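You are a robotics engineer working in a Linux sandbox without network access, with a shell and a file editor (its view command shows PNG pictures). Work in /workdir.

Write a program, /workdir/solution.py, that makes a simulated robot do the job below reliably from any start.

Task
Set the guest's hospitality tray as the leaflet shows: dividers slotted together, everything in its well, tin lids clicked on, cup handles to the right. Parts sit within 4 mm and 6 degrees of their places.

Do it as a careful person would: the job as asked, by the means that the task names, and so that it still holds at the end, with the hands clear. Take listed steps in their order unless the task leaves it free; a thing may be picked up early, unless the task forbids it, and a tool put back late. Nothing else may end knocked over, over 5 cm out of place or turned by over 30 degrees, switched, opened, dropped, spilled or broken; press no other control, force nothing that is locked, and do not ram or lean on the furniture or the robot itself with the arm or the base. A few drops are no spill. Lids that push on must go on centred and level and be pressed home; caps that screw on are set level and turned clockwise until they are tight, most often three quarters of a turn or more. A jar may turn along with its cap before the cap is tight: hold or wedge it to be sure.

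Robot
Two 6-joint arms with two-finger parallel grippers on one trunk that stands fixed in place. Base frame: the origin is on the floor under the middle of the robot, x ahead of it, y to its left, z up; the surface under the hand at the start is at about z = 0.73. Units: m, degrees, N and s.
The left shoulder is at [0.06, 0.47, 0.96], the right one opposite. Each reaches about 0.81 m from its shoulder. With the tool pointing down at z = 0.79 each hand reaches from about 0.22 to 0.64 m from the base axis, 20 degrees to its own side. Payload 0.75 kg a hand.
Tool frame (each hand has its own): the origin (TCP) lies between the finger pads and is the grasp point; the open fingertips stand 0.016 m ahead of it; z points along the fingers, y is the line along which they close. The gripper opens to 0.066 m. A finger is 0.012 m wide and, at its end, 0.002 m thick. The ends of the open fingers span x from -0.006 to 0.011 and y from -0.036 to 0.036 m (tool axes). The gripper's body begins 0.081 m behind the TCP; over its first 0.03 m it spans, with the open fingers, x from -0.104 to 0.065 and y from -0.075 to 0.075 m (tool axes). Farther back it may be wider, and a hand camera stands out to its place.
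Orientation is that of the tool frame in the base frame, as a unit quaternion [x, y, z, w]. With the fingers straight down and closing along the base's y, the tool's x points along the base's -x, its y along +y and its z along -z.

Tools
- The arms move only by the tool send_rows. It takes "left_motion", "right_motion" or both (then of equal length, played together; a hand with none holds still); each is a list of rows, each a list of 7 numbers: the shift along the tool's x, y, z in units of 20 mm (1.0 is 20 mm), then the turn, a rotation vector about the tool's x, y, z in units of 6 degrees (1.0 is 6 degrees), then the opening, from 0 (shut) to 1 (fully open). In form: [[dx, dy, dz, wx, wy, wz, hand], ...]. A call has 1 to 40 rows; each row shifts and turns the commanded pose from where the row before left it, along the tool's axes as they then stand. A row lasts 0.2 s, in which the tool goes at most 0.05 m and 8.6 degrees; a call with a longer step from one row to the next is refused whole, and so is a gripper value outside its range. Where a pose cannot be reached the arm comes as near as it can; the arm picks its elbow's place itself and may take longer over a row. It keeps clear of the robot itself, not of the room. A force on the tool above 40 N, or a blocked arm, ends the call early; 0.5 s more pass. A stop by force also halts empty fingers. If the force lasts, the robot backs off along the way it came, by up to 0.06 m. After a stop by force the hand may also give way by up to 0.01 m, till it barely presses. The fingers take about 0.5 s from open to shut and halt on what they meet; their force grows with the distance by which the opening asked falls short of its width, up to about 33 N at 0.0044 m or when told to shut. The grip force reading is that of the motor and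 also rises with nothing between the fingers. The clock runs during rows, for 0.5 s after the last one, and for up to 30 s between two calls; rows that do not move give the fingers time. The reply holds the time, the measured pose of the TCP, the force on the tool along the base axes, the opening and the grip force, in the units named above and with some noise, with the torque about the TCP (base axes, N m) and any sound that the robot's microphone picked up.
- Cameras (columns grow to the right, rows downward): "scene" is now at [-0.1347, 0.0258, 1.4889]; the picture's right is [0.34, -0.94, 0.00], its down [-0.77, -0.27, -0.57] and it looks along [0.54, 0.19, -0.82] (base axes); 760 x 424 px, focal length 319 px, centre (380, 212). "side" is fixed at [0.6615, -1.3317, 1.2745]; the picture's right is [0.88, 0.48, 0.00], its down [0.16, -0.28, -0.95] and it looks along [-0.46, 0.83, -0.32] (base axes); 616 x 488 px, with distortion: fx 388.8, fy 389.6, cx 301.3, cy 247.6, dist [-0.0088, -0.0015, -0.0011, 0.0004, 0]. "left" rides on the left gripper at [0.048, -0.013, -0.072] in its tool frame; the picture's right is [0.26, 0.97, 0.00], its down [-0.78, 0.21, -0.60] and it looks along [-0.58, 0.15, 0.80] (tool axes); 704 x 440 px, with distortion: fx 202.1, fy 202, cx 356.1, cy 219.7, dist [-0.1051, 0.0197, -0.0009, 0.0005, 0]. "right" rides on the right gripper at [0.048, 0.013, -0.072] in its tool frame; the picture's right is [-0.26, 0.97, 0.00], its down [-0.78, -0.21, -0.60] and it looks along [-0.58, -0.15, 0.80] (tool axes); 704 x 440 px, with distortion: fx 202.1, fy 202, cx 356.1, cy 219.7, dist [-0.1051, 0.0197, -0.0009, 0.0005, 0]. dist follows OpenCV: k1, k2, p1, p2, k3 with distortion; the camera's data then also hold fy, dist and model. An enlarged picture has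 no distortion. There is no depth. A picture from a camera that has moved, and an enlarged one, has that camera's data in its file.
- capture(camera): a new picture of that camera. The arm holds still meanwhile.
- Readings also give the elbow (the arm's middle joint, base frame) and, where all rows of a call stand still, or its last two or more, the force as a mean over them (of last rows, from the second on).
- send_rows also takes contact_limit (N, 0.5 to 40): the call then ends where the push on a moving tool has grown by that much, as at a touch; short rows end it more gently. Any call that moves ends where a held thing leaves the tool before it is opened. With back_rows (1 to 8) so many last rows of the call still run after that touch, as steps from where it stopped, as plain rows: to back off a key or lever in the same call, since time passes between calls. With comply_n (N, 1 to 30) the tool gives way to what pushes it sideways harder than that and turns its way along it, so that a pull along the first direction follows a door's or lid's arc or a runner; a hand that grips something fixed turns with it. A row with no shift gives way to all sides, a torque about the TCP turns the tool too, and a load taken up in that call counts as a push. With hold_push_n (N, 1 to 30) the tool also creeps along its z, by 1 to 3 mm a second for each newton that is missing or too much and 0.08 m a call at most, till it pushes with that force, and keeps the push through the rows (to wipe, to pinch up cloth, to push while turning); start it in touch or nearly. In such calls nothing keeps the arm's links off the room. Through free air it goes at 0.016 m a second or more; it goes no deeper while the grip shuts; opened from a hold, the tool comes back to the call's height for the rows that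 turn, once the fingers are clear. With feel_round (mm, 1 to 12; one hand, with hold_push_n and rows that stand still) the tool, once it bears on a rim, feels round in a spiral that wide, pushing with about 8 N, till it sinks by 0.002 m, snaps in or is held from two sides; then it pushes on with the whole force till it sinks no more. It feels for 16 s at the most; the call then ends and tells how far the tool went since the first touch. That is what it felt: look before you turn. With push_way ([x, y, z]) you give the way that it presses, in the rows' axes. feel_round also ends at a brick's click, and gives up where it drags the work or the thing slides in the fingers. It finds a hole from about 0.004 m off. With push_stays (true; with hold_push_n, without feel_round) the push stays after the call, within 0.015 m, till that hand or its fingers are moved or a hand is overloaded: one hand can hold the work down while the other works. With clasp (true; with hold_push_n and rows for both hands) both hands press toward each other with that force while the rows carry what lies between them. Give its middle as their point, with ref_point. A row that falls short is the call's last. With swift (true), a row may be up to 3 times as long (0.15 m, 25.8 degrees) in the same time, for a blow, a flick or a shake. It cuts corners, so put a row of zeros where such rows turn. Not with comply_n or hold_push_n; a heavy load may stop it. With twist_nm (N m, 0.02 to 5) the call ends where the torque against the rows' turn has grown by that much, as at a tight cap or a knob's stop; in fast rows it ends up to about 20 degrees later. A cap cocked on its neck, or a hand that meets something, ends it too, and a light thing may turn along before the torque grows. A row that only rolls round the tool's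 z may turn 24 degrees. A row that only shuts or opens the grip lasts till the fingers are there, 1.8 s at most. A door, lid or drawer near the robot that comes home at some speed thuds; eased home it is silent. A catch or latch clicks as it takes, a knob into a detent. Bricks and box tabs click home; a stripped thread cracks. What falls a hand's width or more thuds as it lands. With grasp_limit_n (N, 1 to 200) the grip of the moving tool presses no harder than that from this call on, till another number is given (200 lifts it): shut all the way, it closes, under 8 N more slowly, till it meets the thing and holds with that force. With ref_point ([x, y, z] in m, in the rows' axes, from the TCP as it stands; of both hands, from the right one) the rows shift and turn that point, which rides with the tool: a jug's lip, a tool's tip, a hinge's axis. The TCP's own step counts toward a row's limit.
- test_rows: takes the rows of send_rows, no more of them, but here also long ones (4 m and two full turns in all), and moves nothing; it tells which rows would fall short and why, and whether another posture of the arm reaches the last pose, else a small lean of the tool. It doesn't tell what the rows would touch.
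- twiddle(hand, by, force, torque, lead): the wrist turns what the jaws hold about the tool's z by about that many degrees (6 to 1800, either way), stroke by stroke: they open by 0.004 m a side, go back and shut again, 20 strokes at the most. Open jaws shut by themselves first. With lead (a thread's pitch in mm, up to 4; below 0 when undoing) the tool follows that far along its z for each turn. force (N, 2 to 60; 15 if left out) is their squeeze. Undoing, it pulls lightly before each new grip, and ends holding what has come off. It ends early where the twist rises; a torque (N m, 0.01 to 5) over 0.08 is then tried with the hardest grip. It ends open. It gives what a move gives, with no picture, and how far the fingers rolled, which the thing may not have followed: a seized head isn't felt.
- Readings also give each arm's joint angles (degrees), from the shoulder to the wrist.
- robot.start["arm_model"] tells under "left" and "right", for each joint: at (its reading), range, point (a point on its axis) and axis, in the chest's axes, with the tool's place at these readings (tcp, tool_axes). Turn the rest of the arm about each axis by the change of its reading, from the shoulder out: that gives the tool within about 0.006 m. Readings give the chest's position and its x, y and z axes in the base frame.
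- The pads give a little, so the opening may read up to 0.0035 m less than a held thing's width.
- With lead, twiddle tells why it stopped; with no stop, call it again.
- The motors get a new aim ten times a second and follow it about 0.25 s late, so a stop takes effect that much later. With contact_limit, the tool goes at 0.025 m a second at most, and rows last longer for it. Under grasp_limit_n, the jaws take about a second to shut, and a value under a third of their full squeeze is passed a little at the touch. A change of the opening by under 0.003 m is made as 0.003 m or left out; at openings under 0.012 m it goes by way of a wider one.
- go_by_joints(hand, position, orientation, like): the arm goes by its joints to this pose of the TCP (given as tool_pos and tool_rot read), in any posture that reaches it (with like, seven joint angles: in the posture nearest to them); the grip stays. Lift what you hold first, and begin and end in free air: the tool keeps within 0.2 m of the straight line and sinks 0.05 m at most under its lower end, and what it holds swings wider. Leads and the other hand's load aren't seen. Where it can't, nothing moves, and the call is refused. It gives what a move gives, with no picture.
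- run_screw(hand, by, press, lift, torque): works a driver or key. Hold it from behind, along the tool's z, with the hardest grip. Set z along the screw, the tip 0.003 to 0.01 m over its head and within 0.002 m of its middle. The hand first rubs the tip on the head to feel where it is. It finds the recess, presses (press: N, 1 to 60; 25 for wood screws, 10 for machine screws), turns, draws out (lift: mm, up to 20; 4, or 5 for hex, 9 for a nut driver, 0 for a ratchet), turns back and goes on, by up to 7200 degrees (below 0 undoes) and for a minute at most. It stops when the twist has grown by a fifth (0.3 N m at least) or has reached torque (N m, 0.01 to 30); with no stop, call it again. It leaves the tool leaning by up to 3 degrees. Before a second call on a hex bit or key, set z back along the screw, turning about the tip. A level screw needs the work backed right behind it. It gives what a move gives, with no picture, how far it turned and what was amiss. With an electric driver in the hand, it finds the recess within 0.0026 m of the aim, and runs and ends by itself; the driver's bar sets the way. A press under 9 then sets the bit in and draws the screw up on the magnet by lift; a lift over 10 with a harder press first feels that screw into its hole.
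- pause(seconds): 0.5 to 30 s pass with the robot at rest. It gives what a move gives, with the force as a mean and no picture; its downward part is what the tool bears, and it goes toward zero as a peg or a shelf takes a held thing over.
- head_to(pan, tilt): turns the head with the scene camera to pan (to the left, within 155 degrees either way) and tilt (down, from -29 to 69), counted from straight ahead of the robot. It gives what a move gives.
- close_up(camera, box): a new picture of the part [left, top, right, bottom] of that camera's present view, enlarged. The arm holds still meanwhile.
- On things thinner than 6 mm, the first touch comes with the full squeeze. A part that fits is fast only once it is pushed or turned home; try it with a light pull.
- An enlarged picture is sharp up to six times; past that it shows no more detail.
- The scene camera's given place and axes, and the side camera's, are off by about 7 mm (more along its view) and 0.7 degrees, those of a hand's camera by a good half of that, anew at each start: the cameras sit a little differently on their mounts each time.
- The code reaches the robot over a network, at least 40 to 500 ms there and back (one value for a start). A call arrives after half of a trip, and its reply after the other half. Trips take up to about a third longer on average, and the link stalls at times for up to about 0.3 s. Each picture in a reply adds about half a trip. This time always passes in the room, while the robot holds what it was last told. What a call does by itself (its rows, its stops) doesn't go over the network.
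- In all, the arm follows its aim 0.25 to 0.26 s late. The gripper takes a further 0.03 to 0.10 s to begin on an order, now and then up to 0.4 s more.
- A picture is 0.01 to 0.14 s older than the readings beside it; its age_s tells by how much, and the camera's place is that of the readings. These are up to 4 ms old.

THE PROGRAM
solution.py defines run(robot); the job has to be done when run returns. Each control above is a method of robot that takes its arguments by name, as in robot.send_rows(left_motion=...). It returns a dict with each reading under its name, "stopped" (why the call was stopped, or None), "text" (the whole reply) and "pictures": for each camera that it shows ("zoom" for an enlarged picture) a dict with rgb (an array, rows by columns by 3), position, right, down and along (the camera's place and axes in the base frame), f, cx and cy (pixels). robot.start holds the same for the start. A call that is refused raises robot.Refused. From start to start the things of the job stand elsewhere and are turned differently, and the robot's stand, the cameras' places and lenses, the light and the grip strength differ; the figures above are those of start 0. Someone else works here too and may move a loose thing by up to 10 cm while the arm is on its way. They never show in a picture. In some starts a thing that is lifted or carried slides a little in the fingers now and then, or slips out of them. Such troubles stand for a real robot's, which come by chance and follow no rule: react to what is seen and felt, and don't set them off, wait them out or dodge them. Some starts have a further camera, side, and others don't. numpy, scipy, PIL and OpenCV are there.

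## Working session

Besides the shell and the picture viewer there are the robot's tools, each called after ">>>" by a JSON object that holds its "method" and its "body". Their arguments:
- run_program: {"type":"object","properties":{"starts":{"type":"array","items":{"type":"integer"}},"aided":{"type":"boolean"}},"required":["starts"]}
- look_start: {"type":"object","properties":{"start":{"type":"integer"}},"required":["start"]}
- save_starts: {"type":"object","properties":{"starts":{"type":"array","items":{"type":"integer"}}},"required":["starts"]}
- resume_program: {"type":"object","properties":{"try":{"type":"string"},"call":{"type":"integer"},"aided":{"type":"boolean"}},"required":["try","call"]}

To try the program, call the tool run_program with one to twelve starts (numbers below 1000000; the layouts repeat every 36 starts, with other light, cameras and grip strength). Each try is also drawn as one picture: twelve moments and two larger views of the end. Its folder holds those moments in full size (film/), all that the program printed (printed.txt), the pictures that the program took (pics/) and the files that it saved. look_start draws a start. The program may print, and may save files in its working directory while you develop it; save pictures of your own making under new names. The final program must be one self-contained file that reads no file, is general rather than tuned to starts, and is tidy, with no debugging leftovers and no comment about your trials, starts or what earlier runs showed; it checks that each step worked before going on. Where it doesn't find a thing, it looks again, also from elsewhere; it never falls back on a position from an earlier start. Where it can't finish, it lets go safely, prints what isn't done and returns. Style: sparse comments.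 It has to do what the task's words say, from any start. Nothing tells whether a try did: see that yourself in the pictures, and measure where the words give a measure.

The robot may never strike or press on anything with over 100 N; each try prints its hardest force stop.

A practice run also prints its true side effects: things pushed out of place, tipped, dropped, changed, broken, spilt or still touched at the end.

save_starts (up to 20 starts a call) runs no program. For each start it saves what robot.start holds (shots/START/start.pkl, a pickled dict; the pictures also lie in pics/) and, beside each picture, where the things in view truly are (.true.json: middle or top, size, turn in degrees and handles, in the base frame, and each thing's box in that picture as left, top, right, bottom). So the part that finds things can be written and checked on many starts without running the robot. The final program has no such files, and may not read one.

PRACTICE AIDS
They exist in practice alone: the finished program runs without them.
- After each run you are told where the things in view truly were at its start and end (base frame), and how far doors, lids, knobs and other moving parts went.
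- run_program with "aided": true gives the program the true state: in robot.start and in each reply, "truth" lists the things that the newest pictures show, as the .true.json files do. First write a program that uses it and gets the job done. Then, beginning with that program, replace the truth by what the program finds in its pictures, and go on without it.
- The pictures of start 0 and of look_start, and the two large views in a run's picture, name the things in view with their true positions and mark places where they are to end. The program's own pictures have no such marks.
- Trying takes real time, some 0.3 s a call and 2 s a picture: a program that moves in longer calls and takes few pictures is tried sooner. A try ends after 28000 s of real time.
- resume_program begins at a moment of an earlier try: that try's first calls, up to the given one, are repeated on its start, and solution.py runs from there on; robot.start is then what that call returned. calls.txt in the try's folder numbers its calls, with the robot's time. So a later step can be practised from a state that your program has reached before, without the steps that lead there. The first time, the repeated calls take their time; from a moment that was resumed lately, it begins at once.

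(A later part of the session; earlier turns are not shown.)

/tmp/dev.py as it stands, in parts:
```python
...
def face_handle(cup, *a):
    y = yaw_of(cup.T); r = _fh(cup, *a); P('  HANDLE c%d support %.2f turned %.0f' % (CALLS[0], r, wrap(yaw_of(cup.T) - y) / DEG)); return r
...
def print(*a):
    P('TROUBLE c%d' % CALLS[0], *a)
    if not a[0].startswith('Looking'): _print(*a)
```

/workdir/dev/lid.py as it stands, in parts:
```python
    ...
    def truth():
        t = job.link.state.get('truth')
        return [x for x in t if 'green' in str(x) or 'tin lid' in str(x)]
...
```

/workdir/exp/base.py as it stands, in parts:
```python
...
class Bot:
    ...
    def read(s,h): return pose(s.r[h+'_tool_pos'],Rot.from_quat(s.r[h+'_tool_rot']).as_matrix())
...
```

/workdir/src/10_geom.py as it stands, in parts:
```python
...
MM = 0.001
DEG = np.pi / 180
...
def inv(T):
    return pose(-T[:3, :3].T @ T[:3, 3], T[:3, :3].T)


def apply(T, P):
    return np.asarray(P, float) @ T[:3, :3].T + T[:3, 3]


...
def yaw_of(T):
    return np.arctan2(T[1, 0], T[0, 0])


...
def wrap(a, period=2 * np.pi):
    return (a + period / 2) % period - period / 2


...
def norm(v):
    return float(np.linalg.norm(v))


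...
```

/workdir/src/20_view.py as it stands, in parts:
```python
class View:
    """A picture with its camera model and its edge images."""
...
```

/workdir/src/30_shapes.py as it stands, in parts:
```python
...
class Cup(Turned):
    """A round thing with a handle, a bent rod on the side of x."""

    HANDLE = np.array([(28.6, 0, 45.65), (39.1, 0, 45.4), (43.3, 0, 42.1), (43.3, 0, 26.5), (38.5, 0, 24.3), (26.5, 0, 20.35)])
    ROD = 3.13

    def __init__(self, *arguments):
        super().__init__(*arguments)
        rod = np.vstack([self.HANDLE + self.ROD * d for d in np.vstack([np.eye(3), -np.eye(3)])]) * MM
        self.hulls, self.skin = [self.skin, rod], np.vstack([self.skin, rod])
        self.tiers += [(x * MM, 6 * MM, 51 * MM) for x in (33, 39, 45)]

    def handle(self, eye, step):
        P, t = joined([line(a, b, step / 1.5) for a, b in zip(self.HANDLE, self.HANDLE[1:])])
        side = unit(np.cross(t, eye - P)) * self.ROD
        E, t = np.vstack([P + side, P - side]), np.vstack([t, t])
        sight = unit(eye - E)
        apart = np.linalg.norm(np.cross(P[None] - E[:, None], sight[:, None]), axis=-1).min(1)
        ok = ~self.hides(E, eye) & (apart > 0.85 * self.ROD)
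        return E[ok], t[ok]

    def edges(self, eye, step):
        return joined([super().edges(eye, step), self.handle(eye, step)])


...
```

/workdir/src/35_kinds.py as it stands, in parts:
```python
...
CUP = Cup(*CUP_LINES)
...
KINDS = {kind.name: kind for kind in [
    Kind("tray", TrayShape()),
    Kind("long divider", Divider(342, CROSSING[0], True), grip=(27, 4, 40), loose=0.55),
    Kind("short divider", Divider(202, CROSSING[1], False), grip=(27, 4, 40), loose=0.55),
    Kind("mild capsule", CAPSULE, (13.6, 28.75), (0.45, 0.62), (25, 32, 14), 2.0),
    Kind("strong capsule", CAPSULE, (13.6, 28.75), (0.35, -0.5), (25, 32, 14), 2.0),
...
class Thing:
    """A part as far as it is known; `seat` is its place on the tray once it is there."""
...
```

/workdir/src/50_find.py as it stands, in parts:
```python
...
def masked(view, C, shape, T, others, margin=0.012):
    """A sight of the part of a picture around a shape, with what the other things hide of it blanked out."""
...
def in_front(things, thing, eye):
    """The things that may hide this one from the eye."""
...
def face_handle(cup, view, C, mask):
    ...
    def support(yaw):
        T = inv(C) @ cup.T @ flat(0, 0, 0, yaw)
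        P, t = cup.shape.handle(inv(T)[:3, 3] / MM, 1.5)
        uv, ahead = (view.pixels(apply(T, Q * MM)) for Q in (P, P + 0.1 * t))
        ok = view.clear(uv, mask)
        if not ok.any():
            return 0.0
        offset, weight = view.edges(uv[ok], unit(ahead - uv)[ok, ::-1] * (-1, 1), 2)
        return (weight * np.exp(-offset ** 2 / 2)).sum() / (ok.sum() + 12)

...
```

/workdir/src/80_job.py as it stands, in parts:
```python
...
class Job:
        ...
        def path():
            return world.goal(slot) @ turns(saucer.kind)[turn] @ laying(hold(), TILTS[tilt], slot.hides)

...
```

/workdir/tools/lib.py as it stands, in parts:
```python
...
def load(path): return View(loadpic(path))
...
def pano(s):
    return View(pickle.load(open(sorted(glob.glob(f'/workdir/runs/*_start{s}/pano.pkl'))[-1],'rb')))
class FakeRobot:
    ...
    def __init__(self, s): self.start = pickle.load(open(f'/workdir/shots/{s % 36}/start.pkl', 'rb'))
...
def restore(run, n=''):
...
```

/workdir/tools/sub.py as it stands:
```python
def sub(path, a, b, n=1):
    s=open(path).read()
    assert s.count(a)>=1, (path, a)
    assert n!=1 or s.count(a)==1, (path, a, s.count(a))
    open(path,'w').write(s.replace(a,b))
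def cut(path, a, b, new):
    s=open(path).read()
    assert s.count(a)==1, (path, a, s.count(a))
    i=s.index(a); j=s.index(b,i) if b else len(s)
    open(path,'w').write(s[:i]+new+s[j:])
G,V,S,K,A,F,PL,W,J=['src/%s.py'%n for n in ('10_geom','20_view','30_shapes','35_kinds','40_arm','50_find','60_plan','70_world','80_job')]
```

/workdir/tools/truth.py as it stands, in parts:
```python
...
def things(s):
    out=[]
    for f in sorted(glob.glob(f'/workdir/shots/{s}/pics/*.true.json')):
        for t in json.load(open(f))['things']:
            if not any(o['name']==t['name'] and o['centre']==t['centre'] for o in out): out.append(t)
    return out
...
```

```bash
cd /workdir && python - <<'E'
exec(open('tools/sub.py').read())
cut(S,'    HANDLE = ','    def __init__(self, *arguments)','''    HANDLE = np.insert([(28, 47.2), (38.53, 47.76), (42.62, 45.83), (44.39, 41.76), (44.64, 32.72), (42.24, 29.08), (27, 22.23)], 1, 0, 1)
    ROD = 3.09

''')
sub(S,'(x * MM, 6 * MM, 51 * MM) for x in (33, 39, 45)','(x * MM, 6 * MM, 52 * MM) for x in (33, 39, 45)')
sub(F,'(ok.sum() + 12)','(ok.sum() + 25)')
E
cat > /tmp/a.py <<'E'
exec(open('tools/lib.py').read())
sys.path.insert(0,'tools'); import truth
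for s,c,f,T in pickle.load(open('/tmp/cupviews.pkl','rb')):
    v=load(f); t=Thing(KINDS['cup'],T,None); r=face_handle(t,v,v.T,None); eye=apply(inv(T),v.T[:3,3])
    print('az%.0f:%.2f/%.0f'%(np.arctan2(eye[1],eye[0])/DEG,r,wrap(yaw_of(t.T)-yaw_of(T))/DEG),end='  ')
print()
for s in range(36):
    run=sorted(glob.glob(f'runs/*_start{s}/world.pkl'))[-1].split('/')[1]
    w=restore(run).world; v=View(pickle.load(open(f'runs/{run}/pano.pkl','rb'))); v.T=w.head
    tr=[t for t in truth.things(s) if t['name']=='coffee cup']
    out=[]
    for t in w.things:
        if t.shape is CUP:
            r=face_handle(t,*masked(v,v.T,CUP,t.T,in_front(w.things,t,v.T[:3,3]),.025))
            for x in tr:
                if norm(t.T[:2,3]-x['centre'][:2])<.035: out.append('%.2f/%.0f'%(r,wrap(yaw_of(t.T)/DEG-x['yaw'],360)))
    print(s,*out,end=' | ')
E
python /tmp/a.py
```

```text
az103:0.44/-2  az162:0.15/-69  az177:0.15/-64  az102:0.40/-4  az-110:0.44/-4  az84:0.47/-4  az106:0.45/1  az-164:0.12/-35  az-149:0.12/92  az-158:0.12/-29  az-173:0.13/-54  az-161:0.12/80  az-146:0.13/95  az98:0.36/-4  az-177:0.11/35  az168:0.14/-63  az159:0.16/-83  az174:0.14/-67  az160:0.15/-81  az176:0.20/-65  az94:0.45/-8  az155:0.15/-76  az-161:0.14/80  az-96:0.56/-5  az-85:0.49/-11  az-145:0.15/97  az-130:0.44/-11  az-85:0.48/-5  az161:0.12/32  az-154:0.14/87  az-85:0.52/-11  
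0 0.09/-1 | 1 0.20/-0 | 2 0.15/1 | 3 0.11/0 | 4 0.24/0 | 5 0.17/-0 | 6 0.21/0 | 7 0.17/-0 | 8 0.16/1 | 9 0.19/-0 | 10 0.17/1 | 11 0.55/1 | 12 0.14/2 | 13 0.18/1 | 14 0.27/-0 | 15 0.14/-0 | 16 0.38/0 | 17 0.24/-0 | 18 0.16/1 | 19 0.13/-1 | 20 0.20/1 | 21 0.18/1 | 22 0.19/-0 | 23 0.15/-0 | 24 0.15/0 | 25 0.21/1 | 26 0.18/-0 | 27 0.26/-0 | 28 0.15/-0 | 29 0.30/1 | 30 0.31/1 | 31 0.29/0 | 32 0.14/-0 | 33 0.13/-0 | 34 0.22/-1 | 35 0.14/-0 | 
```

```bash
cd /workdir; wc -l src/*; cat src/80_job.py
```

```text
    98 src/10_geom.py
   228 src/20_view.py
   250 src/30_shapes.py
    62 src/35_kinds.py
   394 src/40_arm.py
   230 src/50_find.py
   185 src/60_plan.py
   213 src/70_world.py
   548 src/80_job.py
  2208 total


def unlike(first, P, second, Q):
    """How much the colours of points P in one picture differ from those of points Q in another."""
    uv = [first.project(P), second.project(Q)]
    ok = first.clear(uv[0]) & second.clear(uv[1])
    a, b = (cv2.remap(cv2.GaussianBlur(view.rgb.astype(np.float32), (0, 0), 1), at[None, ok].astype(np.float32), None, cv2.INTER_LINEAR)
            for view, at in zip((first, second), uv))
    return float(np.abs(a - b).mean())


def next_try(misses, loose):
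    """Where a well most likely is, given the spots where its part did not go in."""
    grid = np.array([(x, y) for x in np.arange(-3, 3.1, 0.2) for y in np.arange(-3, 3.1, 0.2)]) * MM

    def enters(spots):
        return 1 / (1 + np.exp((np.linalg.norm(grid[:, None] - spots, axis=-1) - loose) / (0.25 * MM)))

    chance = np.exp(-(grid ** 2).sum(1) / (2 * (0.7 * MM) ** 2)) * (1 - 0.8 * enters(np.array(misses))).prod(1)
    return grid[(chance @ enters(grid)).argmax()]


class Job:
    def __init__(self, robot):
        self.link = Link(robot)
        self.world = World(self.link)
        self.grasps = {kind: Grasps(kind) for kind in KINDS.values() if kind.name != "tray"}
        self.parked, self.acquainted, self.upset, self.tries, self.home = set(), set(), True, 0, None
        self.failures, self.chance = [], np.random.default_rng(0)

    # Getting about

    def travel(self, arm, T, floor=0.0):
        load = apply(arm.hold, arm.held.shape.skin) if arm.held else None
        self.parked.discard(arm)
        arm.sweep(route(arm, T, self.world.obstacles(), load, floor))

    def approach(self, arm, T):
        """Takes the empty hand to T. Loose things may have been moved, so it passes over those near its way and looks first."""
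        way = np.linspace(arm.pose[:2, 3], T[:2, 3], 20)
        tops = [t.T[2, 3] + t.shape.height for t in self.world.loose() if np.linalg.norm(way - t.T[:2, 3], axis=1).min() < 0.13 + t.shape.radius]
        floor = max(tops, default=0) + 0.03
        if floor > T[2, 3] + 0.005:
            self.travel(arm, arm.truly(arm.within_reach(raised(T, floor - T[2, 3])[None])[0]), floor)
            self.glance(arm)
        self.travel(arm, T)

    def park(self, arm):
        if arm not in self.parked:
            side = np.sign(arm.chain.base[1])
            self.travel(arm, pose(arm.chain.base + (0.2, 0.23 * side, 0.07), hand_down(0.5 * side)), TABLE + 0.25)
            self.parked.add(arm)

    def ready(self, arm):
        """Gives the room to one arm. On its first turn it learns its errors by looking at the tray from several sides."""
        for other in self.link.arms:
            if other is not arm:
                self.park(other)
        if arm not in self.acquainted:
            tray = self.world.tray
            inward = unit((tray.T[:3, 3] - arm.chain.base) * (1, 1, 0))
            way = np.arctan2(inward[1], inward[0])
            for turn, back, height, lean in ((0, 0.2, 0.22, 0), (55, 0.14, 0.2, 15), (-55, 0.14, 0.13, 0)):
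                yaw = way + turn * DEG
                T = pose(tray.T[:3, 3] - back * np.array([np.cos(yaw), np.sin(yaw), 0]) + UP * height, hand_down(yaw, lean * DEG))
                T = self.hover(arm, arm.truly(arm.within_reach(T[None])[0]), 0, 0.03)
                self.travel(arm, T)
                if self.world.observe(arm, tray, [arm.picture()], 0.55):
                    self.acquainted.add(arm)
            if arm not in self.acquainted:
                raise Trouble(f"the {arm.name} camera does not show the tray")
        return arm

    def hover(self, arm, T, least, margin=9 * MM):
        """The lowest pose above T at which the hand and its load keep well off everything."""
        q = arm.within_reach(lifted([T] * 40, least + np.arange(40) * 5 * MM))
        load = apply(arm.hold, arm.held.shape.skin) if arm.held else None
        clear = self.world.obstacles().clearance(arm, q, max(arm.width, arm.opening * SPAN), load)
        return arm.truly(q[np.minimum(clear, margin).argmax()])

    def view(self, arm, point, yaws=np.arange(0, 360, 30) * DEG, distances=(0.125, 0.15, 0.19, 0.24, 0.3)):
        """Takes the hand to where its camera looks at a point, along one of these directions."""
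        poses, costs = [], []
        for yaw, lean, far in ((a, b * DEG, c) for a in yaws for b in (0, 15, 30, 45) for c in distances):
            R = hand_down(yaw, lean)
            poses.append(pose(point - R @ apply(arm.mount, (0, 0, far)), R))
            costs.append(far * 30 + abs(lean - 15 * DEG) * 3)
        costs = np.array(costs) + rate(arm, np.array(poses), self.world.obstacles(), SPAN, 0, 8 * MM)
        if not np.isfinite(costs.min()):
            raise Stuck(f"the {arm.name} camera cannot get a view")
        arm.opening = 1.0
        self.approach(arm, poses[costs.argmin()])

    # Choosing

    @staticmethod
    def openings(kind):
        """How wide the fingers are before they take a thing and after they let it go."""
        return min(SPAN, kind.grip_width + 0.013), np.clip(kind.grip_width + 0.006, 0.014 if kind.shape is SAUCER else 0, SPAN)

    def pick_costs(self, arm, thing, T):
        grasps = self.grasps[thing.kind]
        poses = T @ turns(thing.kind)[None] @ grasps.take[:, None]
        return grasps.cost[:, None] + rate(arm, poses, self.world.obstacles(thing), self.openings(thing.kind)[0], 0.03)

    def lay_costs(self, arm, saucer, hold, slot):
        poses = np.array([laying(hold, tilts, slot.hides)[[0, -4, -1]] for tilts in TILTS])
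        poses = self.world.goal(slot) @ turns(saucer.kind)[:, None, None] @ poses
        return rate(arm, poses, self.world.obstacles(saucer), self.openings(saucer.kind)[1], 0.03).max(-1) + (((TILTS - 9 * DEG) / (18 * DEG, 6 * DEG)) ** 2).sum(1)

    def put_costs(self, arm, thing, keeps, slot):
        if thing.shape is SAUCER:
            kinds, index = np.unique(keeps, axis=0, return_inverse=True)
            return np.array([self.lay_costs(arm, thing, inv(keep), slot).ravel() for keep in kinds])[index.ravel()]
        poses = self.world.goal(slot) @ turns(thing.kind)[None] @ keeps[:, None]
        cost = rate(arm, poses, self.world.obstacles(thing), self.openings(thing.kind)[1], slot.depth + 0.012)
        if slot.kind.shape is LID:
            cost += 10 * np.exp((arm.joints(poses)[..., 1] - arm.chain.high[1] + 5 * DEG).clip(max=0.2) / (1.5 * DEG))
        return cost

    def choose(self, thing, T, slot):
        """The best way to take a thing at T to a slot: cost, arm, and the grasp as taken and held."""
        grasps, best = self.grasps[thing.kind], (np.inf,)
        for arm in self.link.arms:
            picks = self.pick_costs(arm, thing, T)
            rows = np.flatnonzero(np.isfinite(picks).any(1))
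            if len(rows):
                costs = picks[rows].min(1) + self.put_costs(arm, thing, grasps.keep[rows], slot).min(1)
                failed = sum(a is arm and any(norm((B - C)[:2, 3]) < 0.02 for C in (T, self.world.goal(slot))) for a, B in self.failures)
                costs += failed * self.chance.uniform(8, 14, len(rows))
                row = rows[costs.argmin()]
                turn = turns(thing.kind)[picks[row].argmin()]
                if costs.min() < best[0]:
                    best = costs.min(), arm, turn @ grasps.take[row], turn @ grasps.keep[row]
        return best

    def free_places(self, thing, rank, count):
        """The best places on the table for a thing; rank(places, their room) is lowest for these."""
        world = self.world
        grid = np.array([(x, y, TABLE) for x in np.arange(0.28, 0.7, 0.03) for y in np.arange(-0.6, 0.61, 0.03)
                         if cv2.pointPolygonTest(world.ground, (x, y), True) > 0.01])
        obstacles = world.obstacles(thing)
        obstacles.boxes = obstacles.boxes[1:]
        room = obstacles.distance(grid + UP * 0.005) - thing.shape.radius
        grid, room = grid[room > 0.02], room[room > 0.02]
        return [Slot(thing.kind.name, *apply(inv(world.tray.T), p) / MM, 2) for p in grid[np.argsort(rank(grid, room))[:count]]]

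    def stopovers(self, thing, slot):
        """Where a thing can be set down in order to be taken again in another way."""
        if isinstance(thing.shape, Divider):
            stop = copy.copy(slot)
            stop.seat = slot.seat @ flat(0, 0, 0, np.pi)
            return [stop] if thing.shape.slot_up else []
        world = self.world
        stops = [Slot(thing.kind.name, x, y, FLOOR, FOAM - FLOOR) for x, y, r in WELLS["saucer"] + WELLS["bottle"][1:] if r * MM > thing.shape.profile[0, 0] * MM]
        stops += self.free_places(thing, lambda P, room: np.max([np.linalg.norm(P - arm.chain.base, axis=1) for arm in self.link.arms], 0), 6)
        return [stop for stop in stops if all(t is thing or t is world.tray or not overlap(Thing(thing.kind, world.goal(stop), None), t) for t in world.things)]

    def plan(self, thing, slot):
        """The best way for a thing: its cost, the thing, its next stop, the arm, and the grasp as taken and held."""
        cost, *how = self.choose(thing, thing.T, slot)
        best = cost, thing, slot, *how
        for stop in self.stopovers(thing, slot) if cost > 12 else []:
            first, *how = self.choose(thing, thing.T, stop)
            if first + 4 < best[0]:
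                cost = first + 4 + self.choose(thing, self.world.goal(stop), slot)[0]
                if cost < best[0]:
                    best = cost, thing, stop, *how
        return best

    def make_room(self, thing, slot):
        """A plan that sets aside a loose thing which keeps the hands from this one."""
        world, ends = self.world, np.array([thing.middle, self.world.goal(slot)[:3, 3]])

        def apart(P):
            return np.linalg.norm((P[..., None, :] - ends)[..., :2], axis=-1).min(-1)

        def helps(other, T):
            place, other.T = other.T, T
            cost, other.T = self.plan(thing, slot)[0], place
            return np.isfinite(cost)

        others = [t for t in world.loose() if t is not thing and t.kind.ring and t.shape is not SAUCER and apart(t.middle) < 0.25]
        for other in sorted(others, key=lambda t: apart(t.middle) - t.shape.height):
            if helps(other, raised(other.T, -1)):
                for stop in self.free_places(other, lambda P, room: 0.05 * np.linalg.norm(P - other.middle, axis=1) - room + (apart(P) < 0.16), 40):
                    cost, *how = self.choose(other, other.T, stop)
                    if cost < 12 and helps(other, world.goal(stop)):
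                        return cost, other, stop, *how
        raise Trouble(f"the {slot.kind.name} is out of reach")

    # Looking

    def look(self, arm, thing, margin=8):
        """Measures a standing thing in a close-up of the hand's camera."""
        view = arm.enlarged(apply(thing.T, thing.shape.skin), margin)
        if not self.world.observe_widely(arm, thing, [view]):
            self.world.forget(thing)
            raise Trouble(f"the {thing.kind.name} is not where it was")
        view.T = arm.pose @ arm.mount
        return view

    def glance(self, arm):
        moved = self.tries < 5 and self.world.glance(arm)
        if moved:
            raise Trouble(f"the {moved.kind.name} has been moved")

    def look_down(self, arm, slot):
        """Measures the held thing and the place where it is to go."""
        world, thing = self.world, arm.held
        thing.hidden = slot.hides and slot.hides + world.goal(slot)[2, 3] - (arm.pose @ arm.hold)[2, 3]
        views = [arm.picture(), arm.enlarged(apply(arm.pose @ arm.hold, thing.shape.skin), 20)]
        if not self.holding(arm) or not world.observe_hold(arm, views[::-1]):
            raise Trouble(f"the {thing.kind.name} is not to be seen in the fingers")
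        if not world.observe_widely(arm, world.tray, views) and slot.on_tray:
            raise Trouble("the tray is not where it was")
        return slot.base is None or world.observe_widely(arm, slot.base.thing, views[::-1])

    def find_slot(self, arm, divider):
        """Looks at a divider from the side, to tell by its slot which way round it stands."""
        shape = divider.shape
        for _ in range(2):
            notch = apply(divider.T, (shape.slot * MM, 0, 0.02))
            self.view(arm, notch, yaw_of(divider.T) + np.array([90, -90, 70, -70, 110, -110]) * DEG)
            views = [arm.picture(), arm.enlarged(notch[None], 70)]
            if self.world.observe_widely(arm, divider, views, 0.4):
                sight = self.world.sights(divider, views[1:], arm.pose @ arm.mount, divider.cov)
                cov = turned(spread(np.array([2.5, 0.5, 0.7]), 0.1), divider.T[:3, :3])
                if locate(shape.notch(), divider.T, cov, sight).good(0.35, 8):
                    return
            divider.T = divider.T @ flat(0, 0, 0, np.pi)
        raise Trouble(f"the slot of the {divider.kind.name} is not to be seen")

    def find_handle(self, arm, cup):
        """Looks at a cup from the side, to tell which way its handle points."""
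        cup.cov = cup.cov + spread(0, np.array([0, 0, 8]))
        for sides in ((90, -90, 120, -120, 150, -150), (180, 0, 30, -30, 60, -60), range(15, 360, 30)):
            self.view(arm, cup.middle, yaw_of(cup.T) + np.array(sides) * DEG)
            view = self.look(arm, cup, 45)
            trial = copy.copy(cup)
            if face_handle(trial, *masked(view, view.T, cup.shape, cup.T, in_front(self.world.things, cup, view.T[:3, 3]), 0.025)) > 0.4:
                cup.T = trial.T
                return self.look(arm, cup)
        raise Trouble("the cup's handle is not to be seen")

    def search(self, kind):
        """Looks over the table with the hands' cameras for a thing that the head does not see."""
        world, patch_of_table = self.world, corners((-0.13, -0.13, 0), (0.13, 0.13, 0.05))
        for arm in self.link.arms:
            self.ready(arm)
            for x, y in ((0.35, 0.11), (0.35, 0.31), (0.35, 0.51), (0.6, 0.51), (0.7, 0.31), (0.55, 0.31), (0.55, 0.11)):
                point = np.array([x, np.copysign(y, arm.chain.base[1]), TABLE])
                with contextlib.suppress(Stuck):
                    self.view(arm, point, distances=(0.3, 0.36))
                    world.find(arm.enlarged(point + patch_of_table), point[:2] + [[-0.17], [0.17]])
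                if world.spare(kind):
                    return
        raise Trouble(f"no {kind.name} is to be seen")

    # Handling

    def holding(self, arm):
        return arm.held and -0.006 < arm.width - arm.held.kind.grip_width < 0.005 and arm.width > 0.0004

    def pick(self, arm, thing, take, keep):
        kind = thing.kind
        self.ready(arm)
        arm.opening = self.openings(kind)[0] / SPAN
        tips = apply(take, [(x * MM, y * arm.opening * SPAN / 2, 0.0167) for x in (-2, 8) for y in (-1, 1)])[:, 2].min()
        back, depth = (-(thing.T @ take)[:3, 2], 0.011) if kind.shape is SAUCER else (UP, thing.shape.height - tips)
        before = pose(back * (depth + 0.004))
        self.approach(arm, self.hover(arm, before @ thing.T @ take, 0.014))
        self.look(arm, thing, 25)
        self.glance(arm)
        arm.straight(before @ thing.T @ take, 0.02)
        self.look(arm, thing)
        self.lower(arm, thing.T @ take, pose(PAD), (0.8, 0.5, 0.7, 1.2, 2, 1.2), 0.007, back)
        arm.relax()
        arm.grip(0, kind.grip_force)
        about_pads = carry(inv(keep)[:3, 3] - PAD)
        arm.held, arm.hold, thing.seat, thing.hidden, self.home = thing, inv(keep), None, 0.0, (thing.T, arm.pose)
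        arm.hold_cov = about_pads @ spread(np.array([1.0, 0.5, 1.0]), np.array([1, 1.5, 1])) @ about_pads.T * (6 if kind.shape is SAUCER else 1)
        thing.shape = kind.shape
        arm.play.fade(0.5)
        if self.holding(arm):
            droop = -apply(take @ inv(keep), kind.shape.skin)[:, 2].min()
            arm.straight(raised(arm.pose, 0.024 + droop), 0.013)
        if not self.holding(arm):
            raise Trouble(f"the fingers did not get the {kind.name}")
        if not self.world.observe_hold(arm, [arm.enlarged(apply(arm.pose @ arm.hold, kind.shape.skin), 20)]):
            raise Trouble(f"the {kind.name} is not to be seen in the fingers")

    def lower(self, arm, T, point, allowed, stride, back=UP):
        """Comes down to T through free air, step by step."""
        height = (arm.pose - T)[:3, 3] @ back
        for left in np.linspace(height, 0, int(max(height, 0) / stride) + 2)[1:]:
            arm.step(arm.q + arm.correction(pose(back * left) @ T, point, allowed)[0])
        arm.settle(T, point, allowed, 4)

    def sink(self, arm, T, allowed):
        """Lets the held thing down to T, or until it bears on something."""
        stalled = 0
        while stalled < 3:
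            left = arm.pose[2, 3] - T[2, 3]
            if left < -0.0015 or left < 0.0008 and stalled:
                break
            if stalled == 2:
                arm.push(5)
            else:
                arm.step(arm.q + arm.correction(raised(T, left - 0.003), arm.hold, allowed)[0], free=False)
            stalled = stalled + 1 if arm.pose[2, 3] - T[2, 3] > left - 0.0012 else 0

    def press(self, arm, slot):
        """Presses the held lid home, and pulls it lightly to see that its tin comes along."""
        tin, low = slot.base.thing, arm.pose
        flank = np.vstack([ring(24.07, z, 0.5)[0] for z in np.arange(10, 50, 0.5)])
        for force in (9, 14, 19):
            arm.push(force)
            arm.relax()
            before = arm.enlarged(apply(tin.T, tin.shape.skin))
            arm.straight(raised(low, 0.004), free=False)
            after = arm.enlarged(apply(tin.T, tin.shape.skin))
            eye = apply(inv(tin.T), before.T[:3, 3]) / MM
            P = apply(tin.T, flank[(flank[:, :2] * (eye - flank)[:, :2]).sum(1) > 0] * MM)
            left_behind, taken_along = (unlike(before, P, after, Q) for Q in (P, apply(after.T @ inv(before.T), P)))
            self.sink(arm, low, (1, 1, 0.8, 1, 1, 2))
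            if taken_along < 1.15 * left_behind:
                return arm.relax()
        raise Trouble(f"the {slot.kind.name} does not click")

    def put(self, arm, slot):
        world, thing, kind = self.world, arm.held, slot.kind
        self.ready(arm)
        if kind.shape is SAUCER:
            return self.lay(arm, slot)
        costs = self.put_costs(arm, thing, inv(arm.hold)[None], slot)[0]
        if not np.isfinite(costs.min()):
            raise Stuck(f"the {kind.name} cannot be put down as it is held")
        turn, shift, misses = turns(kind)[costs.argmin()], np.zeros(3), []

        def aim(height):
            return pose(shift + UP * height) @ world.goal(slot) @ turn @ inv(arm.hold)

        self.travel(arm, self.hover(arm, aim(0), slot.depth + 0.014))
        self.look_down(arm, slot)
        loose = kind.loose / MM if slot.on_tray else 5
        allowed = (0.6, 0.25, 0.8, 1, 0.3, 0.08) if isinstance(thing.shape, Divider) else (0.3 * loose, 0.3 * loose, 0.8, 1, 1, 2)
        for attempt in range(8):
            arm.straight(aim(slot.depth + 0.007), 0.02, attempt == 0)
            self.lower(arm, aim(slot.depth + 0.004), arm.hold, np.multiply(allowed, 2), 0.004)
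            self.look_down(arm, slot)
            self.lower(arm, aim(slot.depth + 0.0012), arm.hold, allowed, 0.004)
            self.sink(arm, aim(0), allowed)
            arm.relax()
            with arm.strained():
                self.look_down(arm, slot)
                miss = gap(thing.T, world.goal(slot) @ turn)
            if miss[2] < (0.004 if kind.shape is LID else max(0.0025, kind.round * slot.hides - 0.0015)):
                if kind.shape is LID and slot.base:
                    self.press(arm, slot)
                self.let_go(arm, slot.hides)
                return self.inspect(arm, thing, slot)
            misses.append(miss[:2])
            shift[:2] = next_try(misses, kind.loose)
        raise Stuck(f"the {kind.name} does not go in")

    def lay(self, arm, slot):
        """Lays the held saucer into its well."""
        world, saucer = self.world, arm.held

        def hold():
            x, y, _ = apply(inv(arm.hold), PAD)
            return arm.hold @ flat(0, 0, 0, np.arctan2(-y, -x))

        costs = self.lay_costs(arm, saucer, hold(), slot)
        if not np.isfinite(costs.min()):
            raise Stuck("the saucer cannot be put down as it is held")
        turn, tilt = np.unravel_index(costs.argmin(), costs.shape)

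        def path():
            return world.goal(slot) @ turns(saucer.kind)[turn] @ laying(hold(), TILTS[tilt], slot.hides)

        self.travel(arm, self.hover(arm, path()[0], 0.03))
        self.look_down(arm, slot)
        arm.straight(raised(path()[0], 0.028), 0.02)
        self.look_down(arm, slot)
        self.lower(arm, raised(path()[0], 0.0005), arm.hold, (0.5, 0.5, 0.7, 1.5, 1.5, 2), 0.007)
        poses = path()[1:]
        self.let_go(arm, slot.hides)
        for T in poses:
            arm.step(arm.q + arm.correction(T, pose(PAD), (0.6, 0.6, 0.6, 2, 2, 2))[0], free=False)
        saucer.T, saucer.cov = world.goal(slot), spread(np.array([2, 2, 2]), np.array([3, 3, 1]))
        self.inspect(arm, saucer, slot)

    def shove(self, arm, saucer, slot):
        """Slides a saucer that rides on the edge of its well, with the shut fingers in its recess."""
        world = self.world
        miss = (world.goal(slot) - saucer.T)[:3, 3] * (1, 1, 0)
        ahead, tip = unit(miss), pose((0.003, 0, 0.0166))
        poses = np.array([pose(apply(saucer.T, (0, 0, 0.0088) + saucer.T[:3, :3].T @ ahead * 0.012), hand_down(yaw, lean)) @ inv(tip)
                          for yaw in np.arange(0, 360, 15) * DEG for lean in (0, 15 * DEG)])
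        costs = rate(arm, poses, world.obstacles(saucer), 0, 0.03) + 3 * np.abs(poses[:, :3, 0] @ ahead) + 10 * (1 + poses[:, 2, 2])
        if not np.isfinite(costs.min()):
            raise Trouble("the saucer is out of reach")
        start = inv(saucer.T) @ poses[costs.argmin()]
        arm.opening = 0.0
        self.travel(arm, self.hover(arm, saucer.T @ start, 0.02))
        self.look(arm, saucer)
        self.lower(arm, saucer.T @ start, tip, (0.8, 0.8, 0.4, 2, 2, 3), 0.007)
        start, way = arm.pose, 0.0075 + norm(miss)
        for far in np.linspace(0, way, int(way / 0.003) + 2)[1:]:
            arm.step(arm.q + arm.correction(pose(ahead * far) @ start, tip, (0.6, 0.6, 0.4, 2, 2, 3))[0], free=False)
        arm.straight(pose(ahead * (way - 0.004)) @ start, free=False)
        saucer.T, saucer.cov = world.goal(slot), spread(np.array([2, 2, 2]), np.array([3, 3, 1]))
        self.inspect(arm, saucer, slot)

    def let_go(self, arm, hidden):
        thing = arm.held
        thing.T = arm.pose @ arm.hold
        arm.grip(self.openings(thing.kind)[1])
        arm.held, thing.cov, thing.hidden = None, spread(np.array([0.8, 0.8, 1]), np.array([1, 1, 0.5])), hidden
        arm.play.fade(0.5)

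    def put_back(self, arm):
        """Sets the held thing down where it was taken."""
        thing, (place, taken) = arm.held, self.home
        poses = np.array([place @ inv(arm.hold), taken])
        costs = rate(arm, poses, self.world.obstacles(), self.openings(thing.kind)[1], 0.02)
        T = poses[int(not np.isfinite(costs[0]))]
        self.travel(arm, self.hover(arm, T, 0.025))
        self.lower(arm, raised(T, 0.01), arm.hold, (0.6, 0.4, 0.8, 1, 1, 1), 0.007)
        self.set_down(arm, T)

    def set_down(self, arm, T):
        self.sink(arm, raised(T, -0.002), (0.6, 0.4, 0.8, 1, 1, 1))
        arm.relax()
        self.let_go(arm, 0.0)
        arm.straight(raised(arm.pose, 0.03), 0.016)

    def inspect(self, arm, thing, slot):
        """Lifts the empty hand off a thing and sees whether that sits in its slot."""
        world = self.world
        thing.seat = inv(world.tray.T) @ thing.T if slot.on_tray else None
        world.tray.cov = world.tray.cov + spread(np.array([0.4, 0.4, 0]), np.array([0, 0, 0.1]))
        arm.straight(raised(arm.pose, 0.03), 0.016)
        self.judge(arm, thing, slot)

    def judge(self, arm, thing, slot):
        world = self.world
        world.observe_widely(arm, world.tray, [arm.picture()])
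        self.look(arm, thing)
        if thing.shape is CUP and slot.on_tray:
            self.find_handle(arm, thing)
        if slot.holds(inv(world.tray.T) @ thing.T):
            slot.thing = thing

    # The whole job

    def nearer_arm(self, point):
        return min(self.link.arms, key=lambda arm: norm(point - arm.chain.base) + 0.1 * (arm in self.parked))

    def fill(self, slot):
        """Takes a thing to its slot, or to a stopover on its way there."""
        world, things = self.world, self.world.spare(slot.kind)
        for arm in self.link.arms:
            if arm.held:
                return self.noting(arm, world.goal(slot), self.put, slot) if arm.held in things else self.put_back(arm)
        if not things:
            slot.tries += 2
            return self.search(slot.kind)
        for thing in things:
            arm = self.nearer_arm(thing.middle)
            if thing.seat is not None and slot.holds(thing.seat):
                self.view(self.ready(arm), thing.middle)
                return self.judge(arm, thing, slot)
            if thing.shape is SAUCER and norm((thing.T - world.goal(slot))[:2, 3]) < 0.02:
                return self.shove(self.ready(arm), thing, slot)
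        things = [t for t in things if t.seat is not None and norm((t.seat - slot.seat)[:2, 3]) < 0.03] or things
        thing = min(things, key=lambda t: self.choose(t, t.T, slot)[0] if things[1:] else 0)
        if thing.seat is None and isinstance(thing.shape, Divider):
            self.find_slot(self.ready(self.nearer_arm(apply(thing.T, (thing.shape.slot * MM, 0, 0)))), thing)
        if thing.seat is None and thing.shape is CUP:
            self.find_handle(self.ready(self.nearer_arm(thing.middle)), thing)
        way = self.plan(thing, slot)
        _, thing, target, arm, take, keep = way if np.isfinite(way[0]) else self.make_room(thing, slot)
        self.noting(arm, thing.T, self.pick, thing, take, keep)
        self.noting(arm, world.goal(target), self.put, target)

    def noting(self, arm, place, step, *arguments):
        """Does a step and, if it gets stuck, keeps in mind to try another way."""
        try:
            step(arm, *arguments)
        except Stuck:
            self.failures.append((arm, place))
            raise

    def recover(self, unload):
        """Gets the hands clear and looks at everything anew."""
        for arm in self.link.arms:
            if arm.held and not self.holding(arm):
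                self.world.forget(arm.held)
                arm.held = None
            if arm not in self.parked:
                if not arm.held:
                    arm.grip(arm.width + 0.006)
                arm.straight(raised(arm.pose, 0.04), 0.02, False)
            if arm.held and unload:
                self.put_back(arm)
            self.park(arm)
        if self.world.head is None:
            self.link.call("head_to", pan=0, tilt=52)
        self.world.survey()
        self.upset = None

    def attempted(self, step, *arguments):
        try:
            step(*arguments)
            return True
        except (Trouble, self.link.robot.Refused, ValueError, cv2.error) as trouble:
            print(f"Looking again: {trouble}.")
            self.upset = trouble
            return False

    def work(self):
        """Sets the tray, always working on the first open slot, and tells what could not be done."""
        slots, checked = self.world.slots, False
        while True:
            unload = checked or isinstance(self.upset, Stuck) or self.tries % 3 == 0
            if self.upset and not any(self.attempted(self.recover, unload) for _ in range(4)):
                break
            todo = [slot for slot in slots if slot.thing is None and slot.tries < 9 and (slot.base is None or slot.base.thing)]
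            if todo:
                todo[0].tries = self.tries = todo[0].tries + 1
                self.attempted(self.fill, todo[0])
            elif checked:
                break
            else:
                self.upset = True
            checked = not todo
        for arm in self.link.arms:
            if arm.held:
                self.attempted(self.set_down, arm, pose((*arm.pose[:2, 3], TABLE), arm.pose[:3, :3]))
        return [slot.kind.name for slot in slots if slot.thing is None]


def run(robot):
    undone = Job(robot).work()
    print("Not done: " + ", ".join(undone) if undone else "The tray is set.")
```

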